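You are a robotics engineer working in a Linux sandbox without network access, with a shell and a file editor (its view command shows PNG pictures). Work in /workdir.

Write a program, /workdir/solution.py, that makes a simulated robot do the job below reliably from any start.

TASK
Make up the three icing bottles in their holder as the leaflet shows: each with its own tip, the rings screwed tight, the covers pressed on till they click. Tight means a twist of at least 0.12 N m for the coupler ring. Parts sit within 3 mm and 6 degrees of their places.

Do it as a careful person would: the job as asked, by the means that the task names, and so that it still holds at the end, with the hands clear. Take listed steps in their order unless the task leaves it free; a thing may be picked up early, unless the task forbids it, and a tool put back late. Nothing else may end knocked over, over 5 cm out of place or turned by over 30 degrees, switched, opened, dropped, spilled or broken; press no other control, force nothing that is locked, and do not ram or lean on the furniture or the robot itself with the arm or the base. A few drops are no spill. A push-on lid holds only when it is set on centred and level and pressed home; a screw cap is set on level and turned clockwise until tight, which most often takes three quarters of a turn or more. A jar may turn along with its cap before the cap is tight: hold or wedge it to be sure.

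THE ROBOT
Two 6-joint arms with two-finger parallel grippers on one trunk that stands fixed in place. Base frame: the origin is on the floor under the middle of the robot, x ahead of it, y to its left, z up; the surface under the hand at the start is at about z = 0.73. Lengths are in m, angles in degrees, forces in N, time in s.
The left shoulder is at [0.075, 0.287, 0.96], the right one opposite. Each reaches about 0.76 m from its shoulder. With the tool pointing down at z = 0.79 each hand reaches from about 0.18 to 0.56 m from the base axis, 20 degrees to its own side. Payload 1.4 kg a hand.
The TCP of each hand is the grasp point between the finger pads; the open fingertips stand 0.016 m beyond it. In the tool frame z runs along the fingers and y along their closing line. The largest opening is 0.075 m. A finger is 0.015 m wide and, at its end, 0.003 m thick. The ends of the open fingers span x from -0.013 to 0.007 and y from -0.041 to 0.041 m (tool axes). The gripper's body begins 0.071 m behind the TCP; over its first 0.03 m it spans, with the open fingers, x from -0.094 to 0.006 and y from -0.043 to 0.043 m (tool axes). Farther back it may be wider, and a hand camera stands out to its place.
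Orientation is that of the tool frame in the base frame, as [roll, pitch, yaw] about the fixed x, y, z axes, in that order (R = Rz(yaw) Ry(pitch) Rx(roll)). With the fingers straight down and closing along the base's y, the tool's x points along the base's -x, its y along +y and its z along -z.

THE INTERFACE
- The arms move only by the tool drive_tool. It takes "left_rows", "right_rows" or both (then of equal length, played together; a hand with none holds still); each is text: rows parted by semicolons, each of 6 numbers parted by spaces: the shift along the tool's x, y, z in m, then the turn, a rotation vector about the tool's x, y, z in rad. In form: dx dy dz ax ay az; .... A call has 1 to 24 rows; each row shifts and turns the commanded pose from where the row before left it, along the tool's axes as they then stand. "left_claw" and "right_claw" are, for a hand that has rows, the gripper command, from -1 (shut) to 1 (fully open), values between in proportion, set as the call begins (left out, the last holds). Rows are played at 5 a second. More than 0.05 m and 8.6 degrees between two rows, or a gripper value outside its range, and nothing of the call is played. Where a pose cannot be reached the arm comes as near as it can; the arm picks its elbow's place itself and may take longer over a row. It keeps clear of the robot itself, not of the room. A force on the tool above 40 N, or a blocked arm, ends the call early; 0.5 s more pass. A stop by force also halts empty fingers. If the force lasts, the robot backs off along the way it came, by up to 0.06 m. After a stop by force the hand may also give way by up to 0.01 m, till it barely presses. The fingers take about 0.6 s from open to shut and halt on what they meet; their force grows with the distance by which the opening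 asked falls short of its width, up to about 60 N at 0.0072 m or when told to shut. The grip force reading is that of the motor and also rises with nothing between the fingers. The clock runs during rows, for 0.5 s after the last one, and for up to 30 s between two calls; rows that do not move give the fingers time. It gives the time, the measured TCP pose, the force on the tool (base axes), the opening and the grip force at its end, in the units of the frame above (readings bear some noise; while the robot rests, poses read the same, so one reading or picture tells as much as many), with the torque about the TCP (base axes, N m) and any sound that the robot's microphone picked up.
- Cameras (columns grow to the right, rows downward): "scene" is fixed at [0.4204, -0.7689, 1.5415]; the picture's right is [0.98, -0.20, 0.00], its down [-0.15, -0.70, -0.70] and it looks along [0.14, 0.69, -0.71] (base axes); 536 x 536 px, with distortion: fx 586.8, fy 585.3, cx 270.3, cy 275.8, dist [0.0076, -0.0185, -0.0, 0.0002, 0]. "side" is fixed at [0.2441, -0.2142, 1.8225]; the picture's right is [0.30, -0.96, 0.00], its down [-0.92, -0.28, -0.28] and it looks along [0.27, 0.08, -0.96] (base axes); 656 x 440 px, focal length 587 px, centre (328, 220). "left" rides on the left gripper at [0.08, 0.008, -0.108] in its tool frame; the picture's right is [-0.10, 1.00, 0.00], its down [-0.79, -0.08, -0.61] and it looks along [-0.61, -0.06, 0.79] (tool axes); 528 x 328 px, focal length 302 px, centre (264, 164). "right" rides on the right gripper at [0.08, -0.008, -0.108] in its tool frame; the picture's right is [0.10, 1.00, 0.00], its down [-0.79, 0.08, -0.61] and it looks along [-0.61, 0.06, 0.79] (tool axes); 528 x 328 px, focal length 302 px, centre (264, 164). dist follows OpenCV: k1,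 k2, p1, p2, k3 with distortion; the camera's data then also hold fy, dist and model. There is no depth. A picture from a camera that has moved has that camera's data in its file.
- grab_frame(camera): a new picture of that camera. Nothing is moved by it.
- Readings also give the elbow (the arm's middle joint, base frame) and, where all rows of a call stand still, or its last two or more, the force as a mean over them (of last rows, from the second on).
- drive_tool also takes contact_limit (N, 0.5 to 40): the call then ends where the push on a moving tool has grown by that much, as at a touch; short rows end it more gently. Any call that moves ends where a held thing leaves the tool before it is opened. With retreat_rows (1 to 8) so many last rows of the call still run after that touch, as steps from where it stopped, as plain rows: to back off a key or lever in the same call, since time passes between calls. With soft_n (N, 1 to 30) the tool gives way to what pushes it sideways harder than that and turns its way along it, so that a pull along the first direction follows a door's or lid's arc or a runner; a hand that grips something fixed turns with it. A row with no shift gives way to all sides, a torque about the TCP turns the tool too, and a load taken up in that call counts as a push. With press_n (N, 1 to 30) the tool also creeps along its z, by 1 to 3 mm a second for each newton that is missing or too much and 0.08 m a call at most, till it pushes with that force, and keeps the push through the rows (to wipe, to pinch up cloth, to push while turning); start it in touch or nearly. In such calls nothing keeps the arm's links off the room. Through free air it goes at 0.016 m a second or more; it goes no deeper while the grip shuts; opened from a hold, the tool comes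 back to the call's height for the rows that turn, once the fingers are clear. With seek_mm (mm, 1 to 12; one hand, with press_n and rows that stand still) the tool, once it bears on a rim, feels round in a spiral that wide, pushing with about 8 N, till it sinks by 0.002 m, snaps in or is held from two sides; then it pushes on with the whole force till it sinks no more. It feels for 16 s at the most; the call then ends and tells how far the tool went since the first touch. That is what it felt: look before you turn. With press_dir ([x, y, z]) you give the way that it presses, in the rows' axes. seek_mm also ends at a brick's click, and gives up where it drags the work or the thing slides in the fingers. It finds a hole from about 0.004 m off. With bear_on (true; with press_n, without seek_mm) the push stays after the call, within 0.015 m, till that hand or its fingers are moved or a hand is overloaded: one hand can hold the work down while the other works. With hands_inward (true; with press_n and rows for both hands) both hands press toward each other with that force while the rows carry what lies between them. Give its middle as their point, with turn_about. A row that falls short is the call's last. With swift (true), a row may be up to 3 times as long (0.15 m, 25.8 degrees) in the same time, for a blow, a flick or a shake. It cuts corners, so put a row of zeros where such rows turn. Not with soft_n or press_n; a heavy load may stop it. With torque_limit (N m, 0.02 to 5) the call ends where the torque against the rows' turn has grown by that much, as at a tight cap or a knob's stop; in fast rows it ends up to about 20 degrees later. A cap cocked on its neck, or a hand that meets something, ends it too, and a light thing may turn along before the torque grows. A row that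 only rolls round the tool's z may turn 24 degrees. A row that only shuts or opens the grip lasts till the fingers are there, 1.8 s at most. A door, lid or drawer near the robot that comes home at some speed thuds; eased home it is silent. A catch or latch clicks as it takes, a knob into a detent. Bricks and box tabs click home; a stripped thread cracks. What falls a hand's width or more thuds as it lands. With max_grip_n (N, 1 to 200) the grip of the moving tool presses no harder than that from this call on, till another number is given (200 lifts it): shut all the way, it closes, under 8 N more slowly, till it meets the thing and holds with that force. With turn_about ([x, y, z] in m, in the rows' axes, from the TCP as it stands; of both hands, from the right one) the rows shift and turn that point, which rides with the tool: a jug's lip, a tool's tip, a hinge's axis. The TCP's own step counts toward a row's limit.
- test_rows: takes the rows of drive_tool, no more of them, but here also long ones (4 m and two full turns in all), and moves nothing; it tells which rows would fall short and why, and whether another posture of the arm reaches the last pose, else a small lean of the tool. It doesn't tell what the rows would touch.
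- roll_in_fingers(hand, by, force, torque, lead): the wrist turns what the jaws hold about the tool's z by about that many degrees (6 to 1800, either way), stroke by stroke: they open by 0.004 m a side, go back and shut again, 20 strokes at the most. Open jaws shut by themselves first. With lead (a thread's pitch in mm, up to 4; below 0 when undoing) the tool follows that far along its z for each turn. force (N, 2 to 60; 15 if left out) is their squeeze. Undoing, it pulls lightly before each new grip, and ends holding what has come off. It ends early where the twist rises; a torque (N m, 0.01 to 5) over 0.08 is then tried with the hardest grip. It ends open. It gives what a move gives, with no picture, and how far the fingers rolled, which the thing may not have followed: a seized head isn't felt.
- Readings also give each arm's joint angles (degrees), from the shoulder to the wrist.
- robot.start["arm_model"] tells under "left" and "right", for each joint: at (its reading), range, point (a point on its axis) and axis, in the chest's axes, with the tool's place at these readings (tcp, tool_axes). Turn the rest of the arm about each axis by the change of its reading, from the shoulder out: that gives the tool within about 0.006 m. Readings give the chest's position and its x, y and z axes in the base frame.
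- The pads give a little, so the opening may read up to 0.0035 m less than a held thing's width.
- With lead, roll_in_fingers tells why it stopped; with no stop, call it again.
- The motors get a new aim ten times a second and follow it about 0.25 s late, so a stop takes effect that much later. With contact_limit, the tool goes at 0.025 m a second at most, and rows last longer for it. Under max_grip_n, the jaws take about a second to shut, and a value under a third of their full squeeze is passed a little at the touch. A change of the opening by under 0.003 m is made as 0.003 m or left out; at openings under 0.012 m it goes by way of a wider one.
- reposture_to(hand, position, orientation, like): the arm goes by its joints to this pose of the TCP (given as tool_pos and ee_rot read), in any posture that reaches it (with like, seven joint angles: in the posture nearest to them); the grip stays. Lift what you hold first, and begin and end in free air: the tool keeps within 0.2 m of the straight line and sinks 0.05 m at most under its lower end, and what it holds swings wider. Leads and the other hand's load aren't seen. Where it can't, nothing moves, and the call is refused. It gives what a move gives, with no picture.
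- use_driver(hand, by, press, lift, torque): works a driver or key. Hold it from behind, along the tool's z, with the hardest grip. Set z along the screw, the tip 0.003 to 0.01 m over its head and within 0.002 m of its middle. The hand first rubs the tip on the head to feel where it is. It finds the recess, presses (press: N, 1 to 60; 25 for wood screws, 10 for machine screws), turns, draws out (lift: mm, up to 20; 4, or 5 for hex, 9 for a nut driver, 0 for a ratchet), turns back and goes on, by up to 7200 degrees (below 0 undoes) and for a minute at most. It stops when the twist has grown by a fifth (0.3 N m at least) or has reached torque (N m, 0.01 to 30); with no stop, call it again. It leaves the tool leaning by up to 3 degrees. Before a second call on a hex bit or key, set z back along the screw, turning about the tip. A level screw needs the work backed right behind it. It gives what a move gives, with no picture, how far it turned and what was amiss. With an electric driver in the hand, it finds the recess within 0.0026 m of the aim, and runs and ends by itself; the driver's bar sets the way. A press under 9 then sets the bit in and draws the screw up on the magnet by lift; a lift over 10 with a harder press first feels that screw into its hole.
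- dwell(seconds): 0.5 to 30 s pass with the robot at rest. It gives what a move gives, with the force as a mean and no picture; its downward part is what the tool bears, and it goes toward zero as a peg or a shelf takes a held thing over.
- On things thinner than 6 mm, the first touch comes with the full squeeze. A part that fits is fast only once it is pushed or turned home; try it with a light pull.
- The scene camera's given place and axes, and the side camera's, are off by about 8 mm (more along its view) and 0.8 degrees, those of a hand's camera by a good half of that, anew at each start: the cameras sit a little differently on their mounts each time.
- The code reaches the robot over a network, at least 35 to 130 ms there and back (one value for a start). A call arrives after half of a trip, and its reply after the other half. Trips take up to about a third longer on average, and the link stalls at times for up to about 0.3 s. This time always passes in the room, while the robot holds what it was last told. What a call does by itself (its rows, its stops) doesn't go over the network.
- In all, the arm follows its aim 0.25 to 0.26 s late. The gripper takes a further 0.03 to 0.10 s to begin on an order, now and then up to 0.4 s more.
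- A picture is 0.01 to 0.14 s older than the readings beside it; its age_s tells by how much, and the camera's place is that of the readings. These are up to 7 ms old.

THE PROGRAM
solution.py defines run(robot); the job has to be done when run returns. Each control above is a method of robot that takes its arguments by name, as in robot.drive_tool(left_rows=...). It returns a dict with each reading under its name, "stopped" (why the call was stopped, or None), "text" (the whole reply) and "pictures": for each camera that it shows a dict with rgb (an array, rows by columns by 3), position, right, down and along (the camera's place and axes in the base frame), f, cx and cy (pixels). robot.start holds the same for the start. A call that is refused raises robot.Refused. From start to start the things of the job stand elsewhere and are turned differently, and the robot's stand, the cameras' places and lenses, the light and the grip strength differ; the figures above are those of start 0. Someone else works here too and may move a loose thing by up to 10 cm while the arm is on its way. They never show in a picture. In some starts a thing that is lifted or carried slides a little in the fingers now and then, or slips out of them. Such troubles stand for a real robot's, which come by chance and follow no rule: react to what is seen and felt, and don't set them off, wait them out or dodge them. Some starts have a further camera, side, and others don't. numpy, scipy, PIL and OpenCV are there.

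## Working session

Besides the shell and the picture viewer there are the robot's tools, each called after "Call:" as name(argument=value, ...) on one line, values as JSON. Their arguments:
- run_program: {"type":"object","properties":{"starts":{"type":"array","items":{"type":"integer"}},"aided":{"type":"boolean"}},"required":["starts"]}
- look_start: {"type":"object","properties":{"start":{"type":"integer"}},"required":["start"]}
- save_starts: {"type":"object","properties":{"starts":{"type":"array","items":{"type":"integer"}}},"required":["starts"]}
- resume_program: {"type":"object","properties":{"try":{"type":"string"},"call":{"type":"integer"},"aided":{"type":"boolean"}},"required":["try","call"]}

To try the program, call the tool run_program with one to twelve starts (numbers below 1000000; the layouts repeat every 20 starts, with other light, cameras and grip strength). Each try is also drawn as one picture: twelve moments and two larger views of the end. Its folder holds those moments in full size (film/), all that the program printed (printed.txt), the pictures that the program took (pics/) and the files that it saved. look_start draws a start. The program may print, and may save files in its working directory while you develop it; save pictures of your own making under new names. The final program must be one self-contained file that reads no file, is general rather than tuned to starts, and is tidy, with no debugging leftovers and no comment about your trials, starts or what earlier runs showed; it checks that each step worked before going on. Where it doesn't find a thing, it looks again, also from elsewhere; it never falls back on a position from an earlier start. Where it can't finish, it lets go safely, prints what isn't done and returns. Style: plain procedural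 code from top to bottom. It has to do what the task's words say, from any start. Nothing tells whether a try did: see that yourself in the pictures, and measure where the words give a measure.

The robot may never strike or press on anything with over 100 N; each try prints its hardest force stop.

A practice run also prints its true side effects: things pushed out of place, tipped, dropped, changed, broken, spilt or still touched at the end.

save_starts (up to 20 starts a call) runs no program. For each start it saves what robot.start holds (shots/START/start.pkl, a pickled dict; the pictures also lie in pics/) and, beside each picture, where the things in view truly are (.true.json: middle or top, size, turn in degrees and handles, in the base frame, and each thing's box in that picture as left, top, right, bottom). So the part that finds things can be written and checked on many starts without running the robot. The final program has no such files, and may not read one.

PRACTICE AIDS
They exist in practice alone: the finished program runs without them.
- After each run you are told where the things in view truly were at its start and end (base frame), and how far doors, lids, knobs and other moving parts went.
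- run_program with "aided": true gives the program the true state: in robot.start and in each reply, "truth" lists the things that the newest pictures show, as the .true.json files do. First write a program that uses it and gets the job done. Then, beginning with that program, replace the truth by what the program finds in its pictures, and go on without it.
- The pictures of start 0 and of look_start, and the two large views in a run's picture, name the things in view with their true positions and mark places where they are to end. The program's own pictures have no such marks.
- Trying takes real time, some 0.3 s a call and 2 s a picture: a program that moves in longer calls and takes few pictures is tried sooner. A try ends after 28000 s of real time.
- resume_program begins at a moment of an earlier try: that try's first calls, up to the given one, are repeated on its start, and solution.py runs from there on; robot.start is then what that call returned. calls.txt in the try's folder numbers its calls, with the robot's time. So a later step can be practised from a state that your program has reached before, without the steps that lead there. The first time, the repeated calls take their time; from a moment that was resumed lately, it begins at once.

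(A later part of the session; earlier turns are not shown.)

View /workdir/w/leaf.png

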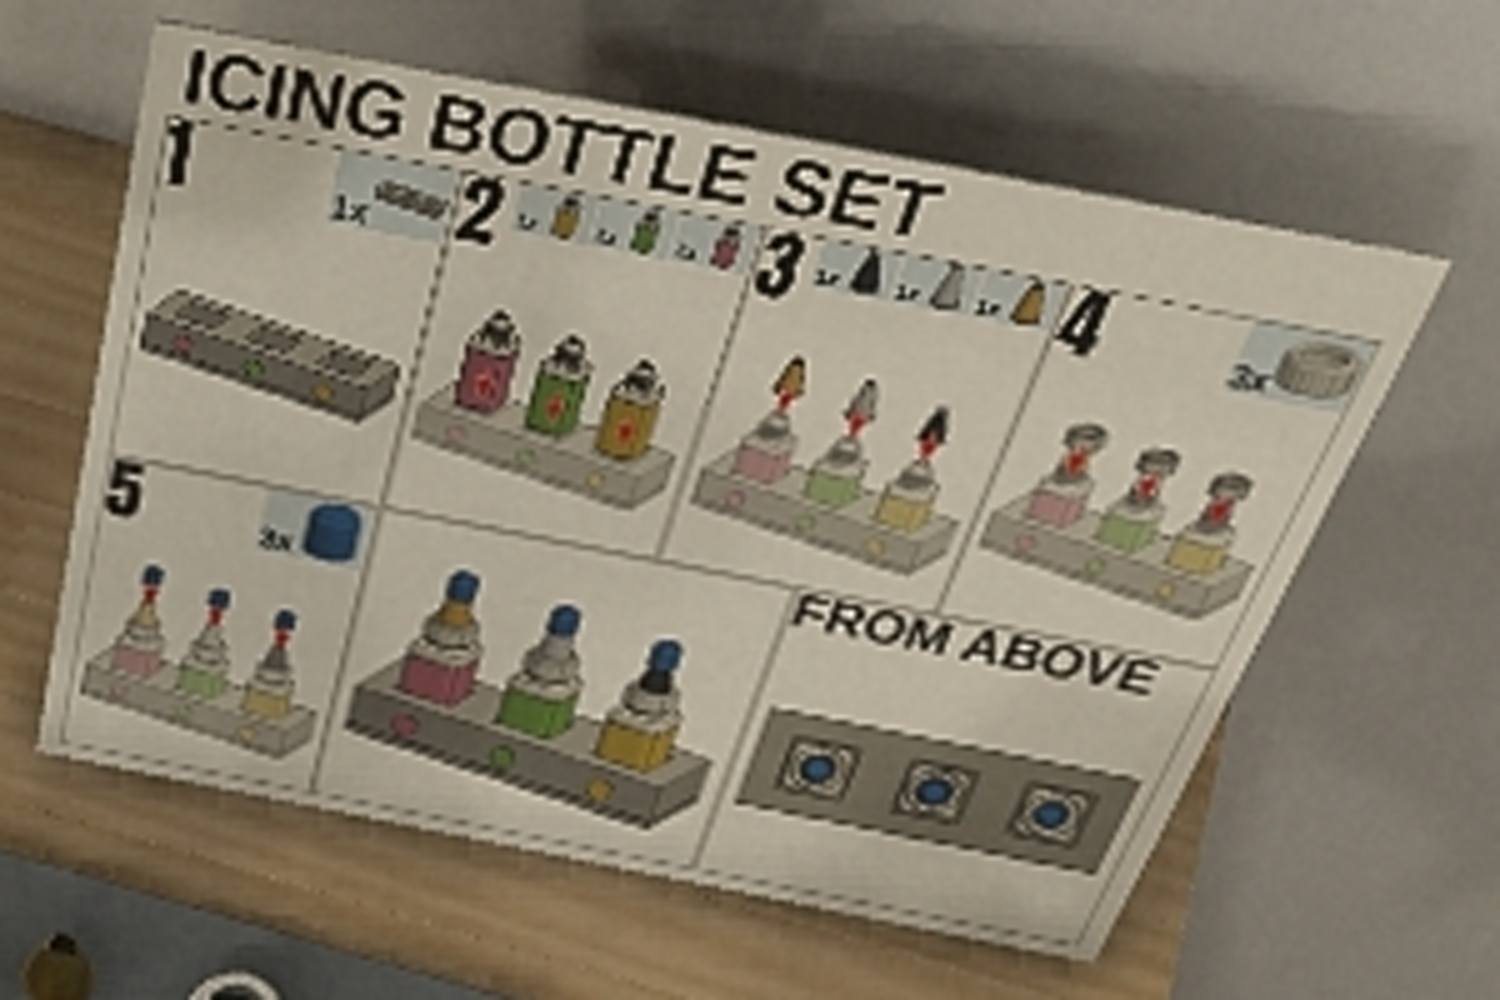

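View /workdir/w/side.png

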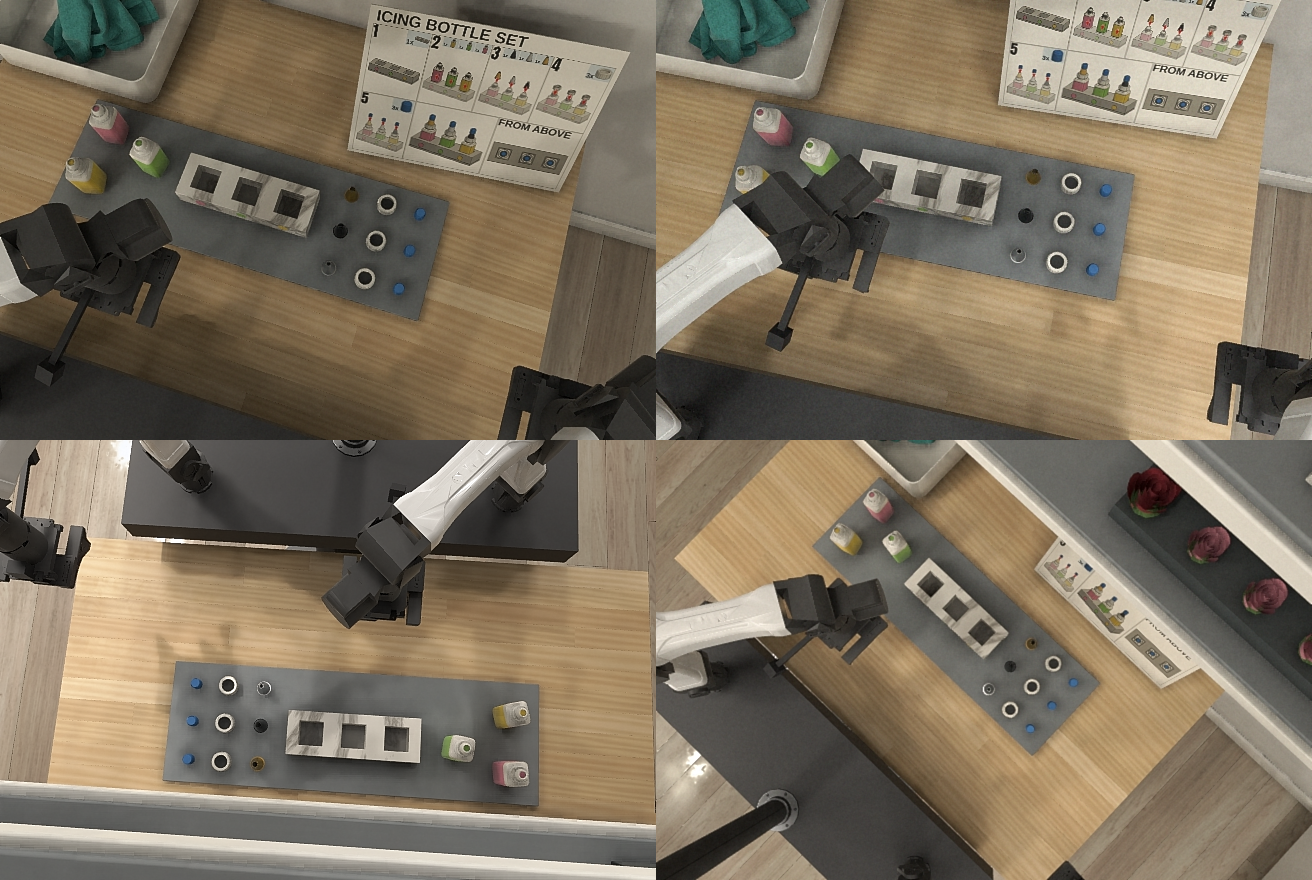

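```bash
cd /workdir; cat > w/truth.py <<'E'
import json,glob,numpy as np,pickle,sys
for s in sorted(int(p.split('/')[1]) for p in glob.glob('shots/*')):
    T={}
    for f in glob.glob(f'shots/{s}/pics/*.true.json'):
        for t in json.load(open(f))['things']:
            T[(t['name'],tuple(t['centre']))]=t
    d=pickle.load(open(f'shots/{s}/start.pkl','rb'))
    print(s,list(d['pictures']), '; '.join('%s %s %d'%(t['name'][:3],np.round(np.array(t['centre'][:2])*1000).astype(int),t['yaw']) for t in sorted(T.values(),key=lambda t:t['name']) if t['name'][:3] not in('cou','tip')))
E
python3 w/truth.py
```

```text
0 ['scene', 'right', 'left', 'side'] bla [ 522 -150] -90; bot [522  35] -90; gol [ 597 -150] -90; gre [542 235] -99; mar [532  35] -90; pin [582 335] -84; sil [ 447 -150] -90; yel [472 335] -76
1 ['scene', 'right', 'left', 'side'] bla [ 522 -150] -90; bot [522  35] -90; gol [ 597 -150] -90; gre [542 235] -99; mar [532  35] -90; pin [582 335] -84; sil [ 447 -150] -90; yel [472 335] -76
2 ['scene', 'right', 'left', 'side'] bla [ 522 -150] -90; bot [522  35] -90; gol [ 597 -150] -90; gre [542 235] -99; mar [532  35] -90; pin [582 335] -84; sil [ 447 -150] -90; yel [472 335] -76
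3 ['scene', 'right', 'left', 'side'] bla [ 522 -150] -90; bot [522  35] -90; gol [ 597 -150] -90; gre [542 235] -99; mar [532  35] -90; pin [582 335] -84; sil [ 447 -150] -90; yel [472 335] -76
4 ['scene', 'right', 'left', 'side'] bla [ 522 -150] -90; bot [522  35] -90; gol [ 597 -150] -90; gre [542 235] -99; mar [532  35] -90; pin [582 335] -84; sil [ 447 -150] -90; yel [472 335] -76
5 ['scene', 'right', 'left', 'side'] bla [ 522 -150] -90; bot [522  35] -90; gol [ 597 -150] -90; gre [542 235] -99; mar [532  35] -90; pin [582 335] -84; sil [ 447 -150] -90; yel [472 335] -76
6 ['scene', 'right', 'left', 'side'] bla [ 522 -150] -90; gol [ 597 -150] -90; gre [542 235] -99; mar [532  35] -90; pin [582 335] -84; sil [ 447 -150] -90; yel [472 335] -76
7 ['scene', 'right', 'left', 'side'] bla [ 522 -150] -90; bot [522  35] -90; gol [ 597 -150] -90; gre [542 235] -99; mar [532  35] -90; pin [582 335] -84; sil [ 447 -150] -90; yel [472 335] -76
8 ['scene', 'right', 'left', 'side'] bla [ 522 -150] -90; bot [522  35] -90; gol [ 597 -150] -90; gre [542 235] -99; mar [532  35] -90; pin [582 335] -84; sil [ 447 -150] -90; yel [472 335] -76
9 ['scene', 'right', 'left', 'side'] bla [ 522 -150] -90; bot [522  35] -90; gol [ 597 -150] -90; gre [542 235] -99; mar [532  35] -90; pin [582 335] -84; sil [ 447 -150] -90; yel [472 335] -76
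10 ['scene', 'right', 'left', 'side'] bla [ 522 -150] -90; bot [522  35] -90; gol [ 597 -150] -90; gre [542 235] -99; mar [532  35] -90; pin [582 335] -84; sil [ 447 -150] -90; yel [472 335] -76
11 ['scene', 'right', 'left', 'side'] bla [ 522 -150] -90; bot [522  35] -90; gol [ 597 -150] -90; gre [542 235] -99; mar [532  35] -90; pin [582 335] -84; sil [ 447 -150] -90; yel [472 335] -76
12 ['scene', 'right', 'left', 'side'] bla [ 522 -150] -90; bot [522  35] -90; gol [ 597 -150] -90; gre [542 235] -99; mar [532  35] -90; pin [582 335] -84; sil [ 447 -150] -90; yel [472 335] -76
13 ['scene', 'right', 'left', 'side'] bla [ 522 -150] -90; bot [522  35] -90; gol [ 597 -150] -90; gre [542 235] -99; mar [532  35] -90; pin [582 335] -84; sil [ 447 -150] -90; yel [472 335] -76
14 ['scene', 'right', 'left', 'side'] bla [ 522 -150] -90; bot [522  35] -90; gol [ 597 -150] -90; gre [542 235] -99; mar [532  35] -90; pin [582 335] -84; sil [ 447 -150] -90; yel [472 335] -76
15 ['scene', 'right', 'left', 'side'] bla [ 522 -150] -90; gol [ 597 -150] -90; gre [542 235] -99; mar [532  35] -90; pin [582 335] -84; sil [ 447 -150] -90; yel [472 335] -76
16 ['scene', 'right', 'left', 'side'] bla [ 522 -150] -90; bot [522  35] -90; gol [ 597 -150] -90; gre [542 235] -99; mar [532  35] -90; pin [582 335] -84; sil [ 447 -150] -90; yel [472 335] -76
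17 ['scene', 'right', 'left', 'side'] bla [ 522 -150] -90; bot [522  35] -90; gol [ 597 -150] -90; gre [542 235] -99; mar [532  35] -90; pin [582 335] -84; sil [ 447 -150] -90; yel [472 335] -76
18 ['scene', 'right', 'left', 'side'] bla [ 522 -150] -90; gol [ 597 -150] -90; gre [542 235] -99; mar [532  35] -90; pin [582 335] -84; sil [ 447 -150] -90; yel [472 335] -76
19 ['scene', 'right', 'left', 'side'] bla [ 522 -150] -90; bot [522  35] -90; gol [ 597 -150] -90; gre [542 235] -99; mar [532  35] -90; pin [582 335] -84; sil [ 447 -150] -90; yel [472 335] -76
```

Call:
save_starts(starts=[20,21,22,23,24,25,26,27,28,29,1030,5031,77732,133,234,999935,436,537,638,739])

```text
shots/20: start.pkl, pics/000_scene.true.json, pics/000_right.true.json, pics/000_left.true.json, pics/000_side.true.json
shots/21: start.pkl, pics/000_scene.true.json, pics/000_right.true.json, pics/000_left.true.json, pics/000_side.true.json
shots/22: start.pkl, pics/000_scene.true.json, pics/000_right.true.json, pics/000_left.true.json, pics/000_side.true.json
shots/23: start.pkl, pics/000_scene.true.json, pics/000_right.true.json, pics/000_left.true.json, pics/000_side.true.json
shots/24: start.pkl, pics/000_scene.true.json, pics/000_right.true.json, pics/000_left.true.json, pics/000_side.true.json
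shots/25: start.pkl, pics/000_scene.true.json, pics/000_right.true.json, pics/000_left.true.json, pics/000_side.true.json
shots/26: start.pkl, pics/000_scene.true.json, pics/000_right.true.json, pics/000_left.true.json, pics/000_side.true.json
shots/27: start.pkl, pics/000_scene.true.json, pics/000_right.true.json, pics/000_left.true.json, pics/000_side.true.json
shots/28: start.pkl, pics/000_scene.true.json, pics/000_right.true.json, pics/000_left.true.json, pics/000_side.true.json
shots/29: start.pkl, pics/000_scene.true.json, pics/000_right.true.json, pics/000_left.true.json, pics/000_side.true.json
shots/1030: start.pkl, pics/000_scene.true.json, pics/000_right.true.json, pics/000_left.true.json, pics/000_side.true.json
shots/5031: start.pkl, pics/000_scene.true.json, pics/000_right.true.json, pics/000_left.true.json, pics/000_side.true.json
shots/77732: start.pkl, pics/000_scene.true.json, pics/000_right.true.json, pics/000_left.true.json, pics/000_side.true.json
shots/133: start.pkl, pics/000_scene.true.json, pics/000_right.true.json, pics/000_left.true.json, pics/000_side.true.json
shots/234: start.pkl, pics/000_scene.true.json, pics/000_right.true.json, pics/000_left.true.json, pics/000_side.true.json
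shots/999935: start.pkl, pics/000_scene.true.json, pics/000_right.true.json, pics/000_left.true.json, pics/000_side.true.json
shots/436: start.pkl, pics/000_scene.true.json, pics/000_right.true.json, pics/000_left.true.json, pics/000_side.true.json
shots/537: start.pkl, pics/000_scene.true.json, pics/000_right.true.json, pics/000_left.true.json, pics/000_side.true.json
shots/638: start.pkl, pics/000_scene.true.json, pics/000_right.true.json, pics/000_left.true.json, pics/000_side.true.json
shots/739: start.pkl, pics/000_scene.true.json, pics/000_right.true.json, pics/000_left.true.json, pics/000_side.true.json
```

```bash
cd /workdir; python3 w/truth.py | tail -20 | cut -c1-260; python3 - <<'E'
import pickle,glob,numpy as np
for s in sorted(int(p.split('/')[1]) for p in glob.glob('shots/*')):
    d=pickle.load(open(f'shots/{s}/start.pkl','rb'))
    P=d['pictures']
    print(s, np.round(P['scene']['position'],2), np.round(P['side']['position'],2), P['side']['rgb'].shape, P['left']['rgb'].shape, P['left']['f'], d['left_tool_pos'], d['left_ee_rot'], d['right_tool_pos'], d['right_ee_rot'])
E
```

```text
20 ['scene', 'right', 'left', 'side'] bla [ 522 -150] -90; bot [522  35] -90; gol [ 597 -150] -90; gre [542 235] -99; mar [532  35] -90; pin [582 335] -84; sil [ 447 -150] -90; yel [472 335] -76
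21 ['scene', 'right', 'left', 'side'] bla [ 522 -150] -90; gol [ 597 -150] -90; gre [542 235] -99; mar [532  35] -90; pin [582 335] -84; sil [ 447 -150] -90; yel [472 335] -76
22 ['scene', 'right', 'left', 'side'] bla [ 522 -150] -90; bot [522  35] -90; gol [ 597 -150] -90; gre [542 235] -99; mar [532  35] -90; pin [582 335] -84; sil [ 447 -150] -90; yel [472 335] -76
23 ['scene', 'right', 'left', 'side'] bla [ 522 -150] -90; gol [ 597 -150] -90; gre [542 235] -99; mar [532  35] -90; pin [582 335] -84; sil [ 447 -150] -90; yel [472 335] -76
24 ['scene', 'right', 'left', 'side'] bla [ 522 -150] -90; bot [522  35] -90; gol [ 597 -150] -90; gre [542 235] -99; mar [532  35] -90; pin [582 335] -84; sil [ 447 -150] -90; yel [472 335] -76
25 ['scene', 'right', 'left', 'side'] bla [ 522 -150] -90; bot [522  35] -90; gol [ 597 -150] -90; gre [542 235] -99; mar [532  35] -90; pin [582 335] -84; sil [ 447 -150] -90; yel [472 335] -76
26 ['scene', 'right', 'left', 'side'] bla [ 522 -150] -90; bot [522  35] -90; gol [ 597 -150] -90; gre [542 235] -99; mar [532  35] -90; pin [582 335] -84; sil [ 447 -150] -90; yel [472 335] -76
27 ['scene', 'right', 'left', 'side'] bla [ 522 -150] -90; bot [522  35] -90; gol [ 597 -150] -90; gre [542 235] -99; mar [532  35] -90; pin [582 335] -84; sil [ 447 -150] -90; yel [472 335] -76
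28 ['scene', 'right', 'left', 'side'] bla [ 522 -150] -90; bot [522  35] -90; gol [ 597 -150] -90; gre [542 235] -99; mar [532  35] -90; pin [582 335] -84; sil [ 447 -150] -90; yel [472 335] -76
29 ['scene', 'right', 'left', 'side'] bla [ 522 -150] -90; bot [522  35] -90; gol [ 597 -150] -90; gre [542 235] -99; mar [532  35] -90; pin [582 335] -84; sil [ 447 -150] -90; yel [472 335] -76
133 ['scene', 'right', 'left', 'side'] bla [ 522 -150] -90; bot [522  35] -90; gol [ 597 -150] -90; gre [542 235] -99; mar [532  35] -90; pin [582 335] -84; sil [ 447 -150] -90; yel [472 335] -76
234 ['scene', 'right', 'left', 'side'] bla [ 522 -150] -90; gol [ 597 -150] -90; gre [542 235] -99; mar [532  35] -90; pin [582 335] -84; sil [ 447 -150] -90; yel [472 335] -76
436 ['scene', 'right', 'left', 'side'] bla [ 522 -150] -90; gol [ 597 -150] -90; gre [542 235] -99; mar [532  35] -90; pin [582 335] -84; sil [ 447 -150] -90; yel [472 335] -76
537 ['scene', 'right', 'left', 'side'] bla [ 522 -150] -90; bot [522  35] -90; gol [ 597 -150] -90; gre [542 235] -99; mar [532  35] -90; pin [582 335] -84; sil [ 447 -150] -90; yel [472 335] -76
638 ['scene', 'right', 'left', 'side'] bla [ 522 -150] -90; bot [522  35] -90; gol [ 597 -150] -90; gre [542 235] -99; mar [532  35] -90; pin [582 335] -84; sil [ 447 -150] -90; yel [472 335] -76
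739 ['scene', 'right', 'left', 'side'] bla [ 522 -150] -90; bot [522  35] -90; gol [ 597 -150] -90; gre [542 235] -99; mar [532  35] -90; pin [582 335] -84; sil [ 447 -150] -90; yel [472 335] -76
1030 ['scene', 'right', 'left', 'side'] bla [ 522 -150] -90; gol [ 597 -150] -90; gre [542 235] -99; mar [532  35] -90; pin [582 335] -84; sil [ 447 -150] -90; yel [472 335] -76
5031 ['scene', 'right', 'left', 'side'] bla [ 522 -150] -90; bot [522  35] -90; gol [ 597 -150] -90; gre [542 235] -99; mar [532  35] -90; pin [582 335] -84; sil [ 447 -150] -90; yel [472 335] -76
77732 ['scene', 'right', 'left', 'side'] bla [ 522 -150] -90; bot [522  35] -90; gol [ 597 -150] -90; gre [542 235] -99; mar [532  35] -90; pin [582 335] -84; sil [ 447 -150] -90; yel [472 335] -76
999935 ['scene', 'right', 'left', 'side'] bla [ 522 -150] -90; bot [522  35] -90; gol [ 597 -150] -90; gre [542 235] -99; mar [532  35] -90; pin [582 335] -84; sil [ 447 -150] -90; yel [472 335] -76
0 [ 0.42 -0.77  1.54] [ 0.24 -0.21  1.82] (440, 656, 3) (328, 528, 3) 301.9 [0.2567, 0.0914, 1.0032] [-179.9, -0.3, 179.8] [0.2437, -0.4841, 1.0154] [-179.4, 0.0, 179.8]
1 [ 0.44 -0.8   1.5 ] [ 0.32 -0.14  1.84] (440, 656, 3) (328, 528, 3) 301.9 [0.3094, 0.1238, 0.9708] [-179.5, 0.0, 179.7] [0.2446, -0.4864, 0.97] [-179.6, -0.1, 179.8]
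2 [ 0.28 -0.95  1.09] [ 0.25 -0.13  1.82] (440, 656, 3) (328, 528, 3) 301.9 [0.3197, 0.1012, 0.9709] [179.8, 0.5, 179.8] [0.2437, -0.4838, 0.97] [-179.2, 0.1, 179.9]
3 [0.27 0.64 1.5 ] [ 0.57 -0.01  1.85] (440, 656, 3) (328, 528, 3) 301.9 [0.2682, 0.0515, 0.9713] [-179.3, 0.1, 179.9] [0.243, -0.4837, 0.969] [-179.2, -0.1, 179.9]
4 [ 0.31 -0.63  1.65] [0.   0.07 2.11] (440, 656, 3) (328, 528, 3) 301.9 [0.3094, 0.1256, 1.005] [-179.9, 0.0, 179.9] [0.2434, -0.4843, 0.9695] [-179.0, 0.0, 179.8]
5 [ 0.28 -0.77  1.44] [0.24 0.14 1.78] (440, 656, 3) (328, 528, 3) 301.9 [0.2684, 0.0571, 0.971] [-179.9, 0.5, 179.8] [0.3349, -0.209, 0.9703] [179.6, 0.1, 179.9]
6 [0.44 0.69 1.58] [ 0.24 -0.69  1.58] (440, 656, 3) (328, 528, 3) 301.9 [0.2757, 0.4397, 1.0035] [179.0, -0.4, 180.0] [0.2421, -0.4836, 0.9996] [-179.0, -0.4, 179.9]
7 [ 0.32 -0.64  1.57] [0.17 0.06 1.77] (440, 656, 3) (328, 528, 3) 301.9 [0.2676, 0.0538, 0.9708] [-179.5, 0.0, 179.8] [0.3259, -0.2236, 0.9709] [179.6, 0.3, 179.9]
8 [ 0.36 -0.6   1.67] [ 0.27 -0.    1.83] (440, 656, 3) (328, 528, 3) 301.9 [0.3223, 0.0941, 0.9704] [179.8, 0.3, -180.0] [0.2434, -0.4853, 1.0] [-178.9, -0.2, 180.0]
9 [ 0.28 -0.69  1.59] [ 0.28 -0.1   1.84] (440, 656, 3) (328, 528, 3) 301.9 [0.2653, 0.0711, 0.9708] [179.8, 0.5, 180.0] [0.2448, -0.4858, 1.0008] [-179.0, 0.0, 179.8]
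10 [ 0.55 -0.71  1.48] [0.28 0.05 1.79] (440, 656, 3) (328, 528, 3) 301.9 [0.3086, 0.1205, 0.9703] [179.4, -1.1, 179.9] [0.3348, -0.2097, 0.9704] [179.5, 0.2, 179.9]
11 [0.21 0.64 1.48] [0.29 0.09 1.8 ] (440, 656, 3) (328, 528, 3) 301.9 [0.2622, 0.0722, 0.9969] [179.9, -0.6, 180.0] [0.3512, -0.1894, 0.9696] [179.9, 1.2, 179.8]
12 [ 0.25 -1.15  1.57] [ 0.41 -0.11  1.86] (440, 656, 3) (328, 528, 3) 301.9 [0.3187, 0.1062, 0.9707] [179.8, 0.4, -180.0] [0.2429, -0.4842, 1.0118] [-179.0, -0.2, 179.9]
13 [ 0.37 -0.94  1.26] [ 0.46 -0.13  1.86] (440, 656, 3) (328, 528, 3) 301.9 [0.312, 0.1215, 0.9707] [-179.3, 0.5, 180.0] [0.2449, -0.4857, 1.0244] [-178.9, 0.3, 179.8]
14 [ 0.44 -0.86  1.37] [ 0.56 -0.15  1.85] (440, 656, 3) (328, 528, 3) 301.9 [0.2582, 0.0935, 1.0089] [179.8, 0.3, 180.0] [0.3497, -0.2293, 0.9705] [179.6, 0.2, 179.8]
15 [ 0.36 -0.81  1.48] [ 0.16 -0.13  1.84] (440, 656, 3) (328, 528, 3) 301.9 [0.2781, 0.4399, 1.0] [179.2, 0.2, -179.9] [0.2424, -0.4843, 0.9689] [-179.1, -0.4, 179.9]
16 [ 0.37 -0.62  1.65] [ 0.16 -0.05  1.79] (440, 656, 3) (328, 528, 3) 301.9 [0.2529, 0.1002, 1.0228] [-179.5, -0.1, 179.8] [0.243, -0.4831, 0.9694] [-179.3, 0.0, 179.9]
17 [0.06 1.08 2.08] [ 0.12 -0.1   1.78] (440, 656, 3) (328, 528, 3) 301.9 [0.2576, 0.0927, 0.9989] [180.0, 0.3, 179.9] [0.2447, -0.4864, 0.9696] [-179.5, 0.1, 179.8]
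18 [ 0.27 -0.91  1.21] [0.21 0.27 1.8 ] (440, 656, 3) (328, 528, 3) 301.9 [0.2776, 0.4403, 0.9674] [178.9, 0.0, -179.8] [0.2432, -0.4861, 0.9698] [-179.4, -0.4, 179.9]
19 [ 0.2  -0.87  1.08] [0.25 0.15 1.77] (440, 656, 3) (328, 528, 3) 301.9 [0.3097, 0.125, 0.9711] [-179.6, 0.2, 179.9] [0.3489, -0.2425, 0.9706] [179.5, 0.1, 179.9]
20 [ 0.34 -0.75  1.55] [ 0.2  -0.1   1.82] (440, 656, 3) (328, 528, 3) 301.9 [0.3087, 0.1217, 0.9704] [179.9, -0.7, 179.8] [0.245, -0.4844, 1.0124] [-179.2, 0.3, 179.8]
21 [ 0.35 -1.17  1.54] [ 0.23 -0.3   1.81] (440, 656, 3) (328, 528, 3) 301.9 [0.2774, 0.4384, 1.0044] [179.5, 0.1, -179.9] [0.243, -0.4832, 0.9692] [-179.3, 0.0, 179.8]
22 [ 0.44 -0.71  1.6 ] [ 0.28 -0.16  1.83] (440, 656, 3) (328, 528, 3) 301.9 [0.3161, 0.1065, 0.9711] [-179.6, 0.1, 179.8] [0.2449, -0.4851, 1.005] [-179.0, 0.3, 179.9]
23 [ 0.63 -0.85  1.41] [0.28 0.05 1.87] (440, 656, 3) (328, 528, 3) 301.9 [0.2765, 0.4382, 0.9972] [179.5, -0.2, 180.0] [0.2434, -0.4842, 1.0001] [-179.2, -0.1, 179.9]
24 [ 0.22 -0.63  1.63] [ 0.46 -0.13  1.86] (440, 656, 3) (328, 528, 3) 301.9 [0.2673, 0.0593, 0.9708] [179.9, 0.3, 179.7] [0.2432, -0.4842, 0.9929] [-179.0, 0.0, 179.8]
25 [0.27 0.79 1.21] [0.19 0.03 1.78] (440, 656, 3) (328, 528, 3) 301.9 [0.3137, 0.1142, 0.9708] [-179.5, 0.1, 179.8] [0.3282, -0.2192, 0.9704] [179.6, 0.1, 180.0]
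26 [ 0.62 -0.82  1.45] [0.22 0.05 1.82] (440, 656, 3) (328, 528, 3) 301.9 [0.3125, 0.1236, 0.9708] [179.9, 0.4, -179.9] [0.3541, -0.2395, 0.9704] [179.6, 0.2, 179.8]
27 [ 0.5  -0.92  1.23] [ 0.23 -0.31  1.78] (440, 656, 3) (328, 528, 3) 301.9 [0.2678, 0.0533, 0.971] [-179.5, 0.0, 179.8] [0.2444, -0.4857, 0.9944] [-178.9, 0.0, 180.0]
28 [ 0.27 -0.9   1.25] [ 0.41 -0.09  1.85] (440, 656, 3) (328, 528, 3) 301.9 [0.3199, 0.1013, 0.9702] [179.7, 0.3, -180.0] [0.2429, -0.4847, 1.0017] [-179.0, -0.3, -180.0]
29 [-0.01 -0.83  1.12] [ 0.38 -0.13  1.86] (440, 656, 3) (328, 528, 3) 301.9 [0.2595, 0.0795, 0.9986] [-179.2, -0.4, 179.8] [0.2438, -0.4849, 1.0292] [-179.0, 0.0, 179.8]
133 [ 0.4  -0.65  1.65] [0.17 0.09 1.79] (440, 656, 3) (328, 528, 3) 301.9 [0.3131, 0.1239, 1.005] [-179.9, 0.6, -179.9] [0.2443, -0.4854, 1.0015] [-178.9, 0.2, 179.8]
234 [ 0.34 -0.81  1.47] [0.14 0.1  1.82] (440, 656, 3) (328, 528, 3) 301.9 [0.2793, 0.4397, 1.0052] [179.3, 0.4, -179.8] [0.2436, -0.4865, 0.9696] [-179.5, -0.3, 179.9]
436 [ 0.71 -0.78  1.49] [ 0.13 -0.    1.83] (440, 656, 3) (328, 528, 3) 301.9 [0.2763, 0.4407, 1.0131] [178.8, -0.4, -179.9] [0.2448, -0.4849, 1.0266] [-179.1, 0.3, -180.0]
537 [ 0.33 -0.62  1.66] [0.32 0.08 1.83] (440, 656, 3) (328, 528, 3) 301.9 [0.3126, 0.1213, 0.9706] [179.9, 0.3, -180.0] [0.244, -0.4845, 0.9694] [-179.1, 0.2, 179.8]
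638 [ 0.64 -0.79  1.41] [ 0.25 -0.    1.81] (440, 656, 3) (328, 528, 3) 301.9 [0.3211, 0.0962, 0.9703] [179.6, 0.2, -179.9] [0.3291, -0.218, 0.9706] [179.5, 0.1, 179.9]
739 [ 0.83 -0.79  1.4 ] [0.19 0.23 2.14] (440, 656, 3) (328, 528, 3) 301.9 [0.3159, 0.1077, 0.9711] [-179.6, 0.2, 179.9] [0.244, -0.4859, 0.9693] [-179.6, -0.2, 179.9]
1030 [ 0.5  -1.08  1.7 ] [ 0.12 -0.04  1.82] (440, 656, 3) (328, 528, 3) 301.9 [0.2776, 0.4406, 0.9956] [178.8, 0.0, -179.8] [0.2427, -0.4832, 0.9688] [-179.3, -0.1, 180.0]
5031 [0.31 0.54 1.61] [ 0.35 -0.07  1.84] (440, 656, 3) (328, 528, 3) 301.9 [0.2559, 0.0957, 1.0045] [178.8, -0.5, -179.9] [0.2419, -0.4852, 0.9686] [-179.6, -0.7, -179.9]
77732 [ 0.44 -0.8   1.42] [ 0.47 -0.22  1.83] (440, 656, 3) (328, 528, 3) 301.9 [0.2666, 0.0588, 0.971] [-179.4, 0.0, 179.8] [0.3318, -0.2145, 0.9705] [179.6, 0.1, 179.9]
999935 [ 0.32 -0.84  1.43] [ 0.3  -0.05  1.85] (440, 656, 3) (328, 528, 3) 301.9 [0.2656, 0.0602, 0.9712] [-179.4, 0.0, 179.8] [0.2447, -0.4864, 1.0239] [-179.2, -0.4, 179.9]
```

```bash
cd /workdir; cat > w/kin.py <<'E'
import numpy as np, pickle
from scipy.spatial.transform import Rotation as Rot
from scipy.optimize import least_squares
d=pickle.load(open('/workdir/shots/0/start.pkl','rb'))
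AM=d['arm_model']; CH=np.array([0,0,0.96])
J=[0,1,3,4,5,6]
def rv(v): return Rot.from_rotvec(v).as_matrix()
def fk(h,q,pts=False):
    m=AM[h]; R=np.eye(3); t=np.zeros(3); P=[]
    for k,j in enumerate(J):
        a=np.array(m['axis'][j]); a=a/np.linalg.norm(a); p=np.array(m['point'][j])
        P.append(R@p+t+CH)
        Rj=rv(a*np.radians(q[k]-m['at'][j])); t=R@(p-Rj@p)+t; R=R@Rj
    out=(R@np.array(m['tcp'])+t+CH, R@np.array(m['tool_axes']).T)
    return out+(P,) if pts else out
def ori(yaw,tilt):
    return rv([0,0,np.radians(yaw)])@rv([0,-np.radians(tilt),0])@np.diag([-1.,1,-1])
def ik(h,p,R,q0=None):
    m=AM[h]; lo=np.array([m['range'][j][0] for j in J]); hi=np.array([m['range'][j][1] for j in J])
    if q0 is None: q0=np.array([m['at'][j] for j in J])
    def r(q):
        a,b=fk(h,q); return np.r_[(a-p)*1000,Rot.from_matrix(b@R.T).as_rotvec()*200]
    s=least_squares(r,np.clip(q0,lo+.1,hi-.1),bounds=(lo,hi),max_nfev=60)
    return s.x,np.linalg.norm(s.fun)
if __name__=='__main__':
    print(ori(0,30))
    for h,p in [('left',(.532,.115,.845)),('left',(.532,.035,.845)),('left',(.532,-.045,.845)),('right',(.532,-.045,.845)),('right',(.532,.035,.845)),('right',(.532,.115,.845)),('right',(.597,-.15,.75)),('right',(.597,-.285,.75)),('left',(.582,.335,.82))]:
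        print(h,p)
        for tilt in [-20,-10,0,10,20,30,40,50]:
            s=''
            for yaw in range(-170,180,10):
                q,e=ik(h,np.array(p),ori(yaw,tilt))
                s+=('.' if e>1 else ('o' if q[2]>150 else '#')) + ('|' if yaw in(-90,0,90) else '')
            print('  %3d'%tilt,s)
E
time python3 w/kin.py
```

```text
[[-0.8660254  0.         0.5      ]
 [ 0.         1.         0.       ]
 [-0.5        0.        -0.8660254]]
left (0.532, 0.115, 0.845)
  -20 ...####..|.........|......###|#.......
  -10 ...####..|.........|......###|#.......
    0 ...#####.|.........|.....####|#.......
   10 ...######|#########|#########|........
   20 .....####|#########|########.|........
   30 ......###|#########|#######..|........
   40 ......###|#########|######...|........
   50 .......##|#########|######...|........
left (0.532, 0.035, 0.845)
  -20 ..##.....|.........|.......##|........
  -10 ..##.....|.........|.......##|........
    0 ..#......|.........|........#|........
   10 .........|.........|.........|........
   20 ........#|#########|###......|........
   30 .......##|#########|####.....|........
   40 .......##|#########|####.....|........
   50 .......##|#########|####.....|........
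left (0.532, -0.045, 0.845)
  -20 .#.......|.........|.........|........
  -10 .........|.........|.........|........
    0 .........|.........|.........|........
   10 .........|.........|.........|........
   20 .........|.........|.........|........
   30 .........|.########|.........|........
   40 ........#|#########|##.......|........
   50 .......##|#########|##.......|........
right (0.532, -0.045, 0.845)
  -20 ........#|#........|.........|...###..
  -10 ........#|#........|.........|....##..
    0 ........#|.........|.........|....##..
   10 .........|.........|.........|........
   20 .........|.....####|#########|........
   30 .........|....#####|#########|#.......
   40 .........|...######|#########|#.......
   50 .........|...######|#########|#.......
right (0.532, 0.035, 0.845)
  -20 ........#|.........|.........|......#.
  -10 .........|.........|.........|........
    0 .........|.........|.........|........
   10 .........|.........|.........|........
   20 .........|.........|.........|........
   30 .........|.......##|########.|........
   40 .........|......###|#########|........
   50 .........|.....####|#########|#.......
right (0.532, 0.115, 0.845)
  -20 .........|.........|.........|........
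  -10 .........|.........|.........|........
    0 .........|.........|.........|........
   10 .........|.........|.........|........
   20 .........|.........|.........|........
   30 .........|.........|.........|........
   40 .........|.........|#######..|........
   50 .........|........#|#########|........
right (0.597, -0.15, 0.75)
  -20 ......###|.........|.........|...##...
  -10 .......#.|.........|.........|...##...
    0 .........|.........|.........|........
   10 .........|.........|.........|........
   20 .........|....#####|#######..|........
   30 .........|...######|########.|........
   40 .........|..#######|#########|........
   50 .........|..#######|#########|........
right (0.597, -0.285, 0.75)
  -20 .....###.|.........|.........|###.....
  -10 .....###.|.........|.........|###.....
    0 .....###.|.........|.........|###.....
   10 ......#..|.........|.........|.##.....
   20 .........|#########|########.|........
   30 .........|#########|########.|........
   40 .........|#########|########.|........
   50 .........|#########|########.|........
left (0.582, 0.335, 0.82)
  -20 .....####|.........|.........|####....
  -10 .....####|.........|.........|###.....
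    0 ......###|.........|........#|###.....
   10 ......###|#########|#########|###.....
   20 .........|#########|#########|........
   30 .........|#########|#########|........
   40 .........|#########|#########|........
   50 .........|#########|########.|........
real	0m47.177s
user	0m47.177s
sys	0m0.083s
```

```bash
cd /workdir; cat > w/base0.py <<'E'
import numpy as np, pickle, time, os
from scipy.spatial.transform import Rotation as Rot
def rv(v): return Rot.from_rotvec(v).as_matrix()
def ori(yaw,tilt):
    return rv([0,0,np.radians(yaw)])@rv([0,-np.radians(tilt),0])@np.diag([-1.,1,-1])
LOG=[]
class S: pass
def pose(r,h): return np.array(r[h+'_tool_pos']), Rot.from_euler('xyz',r[h+'_ee_rot'],degrees=True).as_matrix()
def rows_between(p0,R0,p1,R1,step=0.03,ang=6,n=None):
    w=Rot.from_matrix(R0.T@R1).as_rotvec()
    if n is None: n=max(1,int(np.ceil(max(np.linalg.norm(p1-p0)/step,np.degrees(np.linalg.norm(w))/ang))))
    out=[]
    for i in range(n):
        Ri=R0@rv(w*i/n); out.append(np.r_[Ri.T@(p1-p0)/n,w/n])
    return out
def fmt(rows): return '; '.join(' '.join('%.6f'%x for x in r) for r in rows)
def move(robot,h,p,R,step=0.03,ang=6,still=0,**kw):
    p=np.array(p,float)
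    rows=rows_between(*S.cmd[h],p,R,step,ang)+[np.zeros(6)]*still
    for i in range(0,len(rows),24):
        r=robot.drive_tool(**{h+'_rows':fmt(rows[i:i+24])},**kw)
        if r['stopped']: break
    S.cmd[h]=(p,R); S.r=r
    a,B=pose(r,h)
    print('%6.1f'%r['clock'],h,'cmd',np.round(p,4),'err mm',np.round((a-p)*1000,1),'deg',np.round(np.degrees(Rot.from_matrix(B@R.T).as_rotvec()),1),'F',r[h+'_ft_force'],'M',r[h+'_moment'],'w',r[h+'_width'],r[h+'_finger_force'],'q',r[h+'_joint angles'],r['stopped'])
    return r
def shot(robot,cam,tag=''):
    r=robot.grab_frame(camera=cam); r=dict(r); r['tag']=tag; r['last']={k:v for k,v in S.r.items() if k!='pictures'}; LOG.append(r); return r
def begin(robot):
    S.r=robot.start; S.cmd={h:pose(robot.start,h) for h in('left','right')}
def dump(): pickle.dump(LOG,open('log.pkl','wb'))
E
cat w/base0.py > solution.py; cat >> solution.py <<'E'
def run(robot):
    begin(robot)
    print(os.getcwd(), os.listdir('.'))
    t=time.time()
    r=move(robot,'right',[0.33,-0.25,0.92],ori(0,0))
    print(time.time()-t); print(r['text']); print({k:type(v) for k,v in r.items()}); print(list(r['pictures']))
    t=time.time(); r=shot(robot,'right'); print(time.time()-t); print(r['text']); print(list(r))
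    print(robot.test_rows(right_rows='-0.3 0 0 0 0 0'))
    print(robot.dwell(seconds=1)['text'])
    for p,y,t in [([.40,-.22,.86],0,0),([.42,-.22,.83],0,20),([.43,-.15,.82],0,30),([.50,-.15,.82],0,30),([.57,-.15,.82],0,30),([.5,-.22,.80],0,30),([.5,-.285,.80],0,30),([.5,-.285,.80],30,30),([.5,-.22,.80],40,40),([.5,-.2,.88],40,30),([.5,-.05,.88],40,30),([.35,-.3,.95],0,0)]:
        move(robot,'right',p,ori(y,t)); shot(robot,'right')
    for p,y,t in [([.35,.2,.95],0,0),([.40,.30,.92],0,10),([.42,.335,.90],0,30),([.41,.335,.86],0,40),([.42,.335,.92],0,30),([.49,.235,.92],0,20),([.49,.235,.89],0,30),([.45,.115,.88],0,10),([.48,.115,.85],0,20),([.48,.035,.85],-20,30),([.46,.035,.83],0,40),([.35,.2,.95],0,0)]:
        move(robot,'left',p,ori(y,t)); shot(robot,'left')
    move(robot,'left',[.35,.2,.95],ori(0,0),still=5,left_claw=0); shot(robot,'left')
    move(robot,'left',[.35,.2,.95],ori(0,0),still=5,left_claw=-1); shot(robot,'left')
    dump()
E
```

```text
(no output)
```

Call:
run_program(starts=[0], aided=true)

```text
start 0: the program ran to its end; ended at 45 s after 56 calls; force stops 0; side effects: none; picture: runs/003_start0/film.png
truly, at the start (base frame, m): marble bottle holder middle [0.532, 0.035, 0.761], turned -90.0 degrees; pink icing bottle middle [0.582, 0.335, 0.793], turned -84.0 degrees; gold piping tip middle [0.597, -0.15, 0.759], turned -90.0 degrees; green icing bottle middle [0.542, 0.235, 0.793], turned -99.0 degrees; silver piping tip middle [0.447, -0.15, 0.759], turned -90.0 degrees; yellow icing bottle middle [0.472, 0.335, 0.793], turned -76.0 degrees; black piping tip middle [0.522, -0.15, 0.759], turned -90.0 degrees; coupler ring middle [0.447, -0.22, 0.746], turned 180.0 degrees; tip cover middle [0.447, -0.285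, 0.748], turned 180.0 degrees; coupler ring middle [0.522, -0.22, 0.746], turned 180.0 degrees; tip cover middle [0.522, -0.285, 0.748], turned 180.0 degrees; coupler ring middle [0.597, -0.22, 0.746], turned 180.0 degrees; tip cover middle [0.597, -0.285, 0.748], turned 180.0 degrees; bottle board middle [0.522, 0.035, 0.734], turned -90.0 degrees
truly, at the end (base frame, m): marble bottle holder middle [0.532, 0.035, 0.761], turned -90.0 degrees; pink icing bottle middle [0.582, 0.335, 0.793], turned -84.0 degrees; gold piping tip middle [0.597, -0.15, 0.759], turned -90.0 degrees; green icing bottle middle [0.542, 0.235, 0.793], turned -99.0 degrees; silver piping tip middle [0.447, -0.15, 0.759], turned -90.0 degrees; yellow icing bottle middle [0.472, 0.335, 0.793], turned -76.0 degrees; black piping tip middle [0.522, -0.15, 0.759], turned -90.0 degrees; coupler ring middle [0.447, -0.22, 0.746], turned 180.0 degrees; tip cover middle [0.447, -0.285, 0.748], turned 180.0 degrees; coupler ring middle [0.522, -0.22, 0.746], turned 180.0 degrees; tip cover middle [0.522, -0.285, 0.748], turned 180.0 degrees; coupler ring middle [0.597, -0.22, 0.746], turned 180.0 degrees; tip cover middle [0.597, -0.285, 0.748], turned 180.0 degrees; bottle board middle [0.522, 0.035, 0.734], turned -90.0 degrees
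 mm [-1.4  0.2  0.6] deg [ 0.2  0.3 -0. ] F [-1.7, -0.3, -0.9] M [0.03, 0.03, 0.04] w 0.0751 0.0 q [16.7, 17.0, 0.0, 91.7, 71.7, 90.1, 16.8] None
  25.9 left cmd [0.4  0.3  0.92] err mm [0.1 0.9 2.1] deg [ 0.3 -0.2  0.3] F [2.1, -0.4, 1.1] M [0.01, 0.06, -0.03] w 0.0751 0.1 q [0.0, 16.1, 0.0, 98.5, 55.2, 90.3, 0.1] None
  27.4 left cmd [0.42  0.335 0.9  ] err mm [-0.8  0.3 -0.9] deg [0.3 0.5 0.4] F [0.2, -0.1, 0.8] M [-0.01, 0.0, 0.0] w 0.0751 0.1 q [-6.1, 5.7, 0.0, 119.6, 25.2, 87.5, -5.1] None
  28.5 left cmd [0.41  0.335 0.86 ] err mm [-0.4  0.3 -0.9] deg [0.2 0.2 0.3] F [1.9, 0.4, 0.7] M [0.01, 0.1, 0.0] w 0.0751 0.1 q [-7.1, 2.3, 0.0, 138.5, -0.3, 85.8, -5.4] None
  29.8 left cmd [0.42  0.335 0.92 ] err mm [-2.2 -0.4  0. ] deg [ 0.1 -0.1  0.2] F [-2.4, -0.4, -1.8] M [0.04, -0.04, 0.01] w 0.0751 0.1 q [-6.3, 3.5, 0.0, 117.2, 29.3, 87.0, -5.3] None
  31.4 left cmd [0.49  0.235 0.92 ] err mm [-0.3 -0.2  0.7] deg [-0.1 -0.3 -0. ] F [-4.5, -0.2, -1.4] M [-0.02, -0.06, -0.03] w 0.0751 0.0 q [8.9, 27.7, 0.0, 83.4, 48.8, 93.0, 8.4] None
  32.5 left cmd [0.49  0.235 0.89 ] err mm [ 0.4  0.3 -2.1] deg [-0.1  0.7  0.1] F [1.7, 0.3, 1.5] M [-0.02, 0.06, 0.03] w 0.0751 0.0 q [9.5, 22.1, 0.0, 101.4, 27.5, 94.5, 8.3] None
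  34.2 left cmd [0.45  0.115 0.88 ] err mm [0.4 2.2 1.3] deg [-0.  -0.3 -0.1] F [-4.1, 1.6, -0.1] M [0.04, -0.12, -0.02] w 0.0751 0.1 q [24.4, 38.0, 0.0, 75.4, 57.2, 94.2, 23.9] None
  35.5 left cmd [0.48  0.115 0.85 ] err mm [0.2 2.  0.7] deg [-0.1  0.2  0.4] F [-3.2, 0.6, -0.4] M [0.03, -0.03, -0.02] w 0.0751 0.0 q [24.3, 37.6, 0.0, 83.8, 40.4, 98.0, 23.4] None
  37.0 left cmd [0.48  0.035 0.85 ] err mm [0.2 2.  0.5] deg [ 0.2 -0.1  0.8] F [1.3, -0.2, 0.5] M [0.01, 0.06, 0.01] w 0.0751 0.0 q [33.3, 37.3, 0.0, 87.2, 26.4, 97.1, 12.2] None
  38.5 left cmd [0.46  0.035 0.83 ] err mm [ 0.6  0.9 -2. ] deg [ 0.3  0.3 -0.2] F [2.8, -0.9, 0.4] M [0.03, 0.1, -0.03] w 0.0751 0.0 q [38.9, 33.9, 0.0, 101.6, 11.7, 113.8, 31.5] None
  40.9 left cmd [0.35 0.2  0.95] err mm [-1.3  1.  -1.6] deg [ 0.4  0.1 -0. ] F [-3.1, 0.5, -1.4] M [0.0, -0.09, 0.03] w 0.0751 0.0 q [16.7, 16.9, 0.0, 92.3, 71.0, 90.4, 16.7] None
  42.9 left cmd [0.35 0.2  0.95] err mm [-0.9  0.4 -1.4] deg [ 0.3 -0.1 -0.1] F [0.2, 0.8, 1.2] M [0.04, -0.04, 0.01] w 0.038 0.1 q [16.8, 16.9, 0.0, 92.2, 70.9, 90.3, 16.7] None
  45.1 left cmd [0.35 0.2  0.95] err mm [-0.7  0.6 -1.4] deg [0.2 0.  0. ] F [-0.4, 1.5, -0.6] M [0.01, 0.01, -0.01] w 0.0 45.9 q [16.7, 16.9, 0.0, 92.2, 70.9, 90.2, 16.7] None
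```

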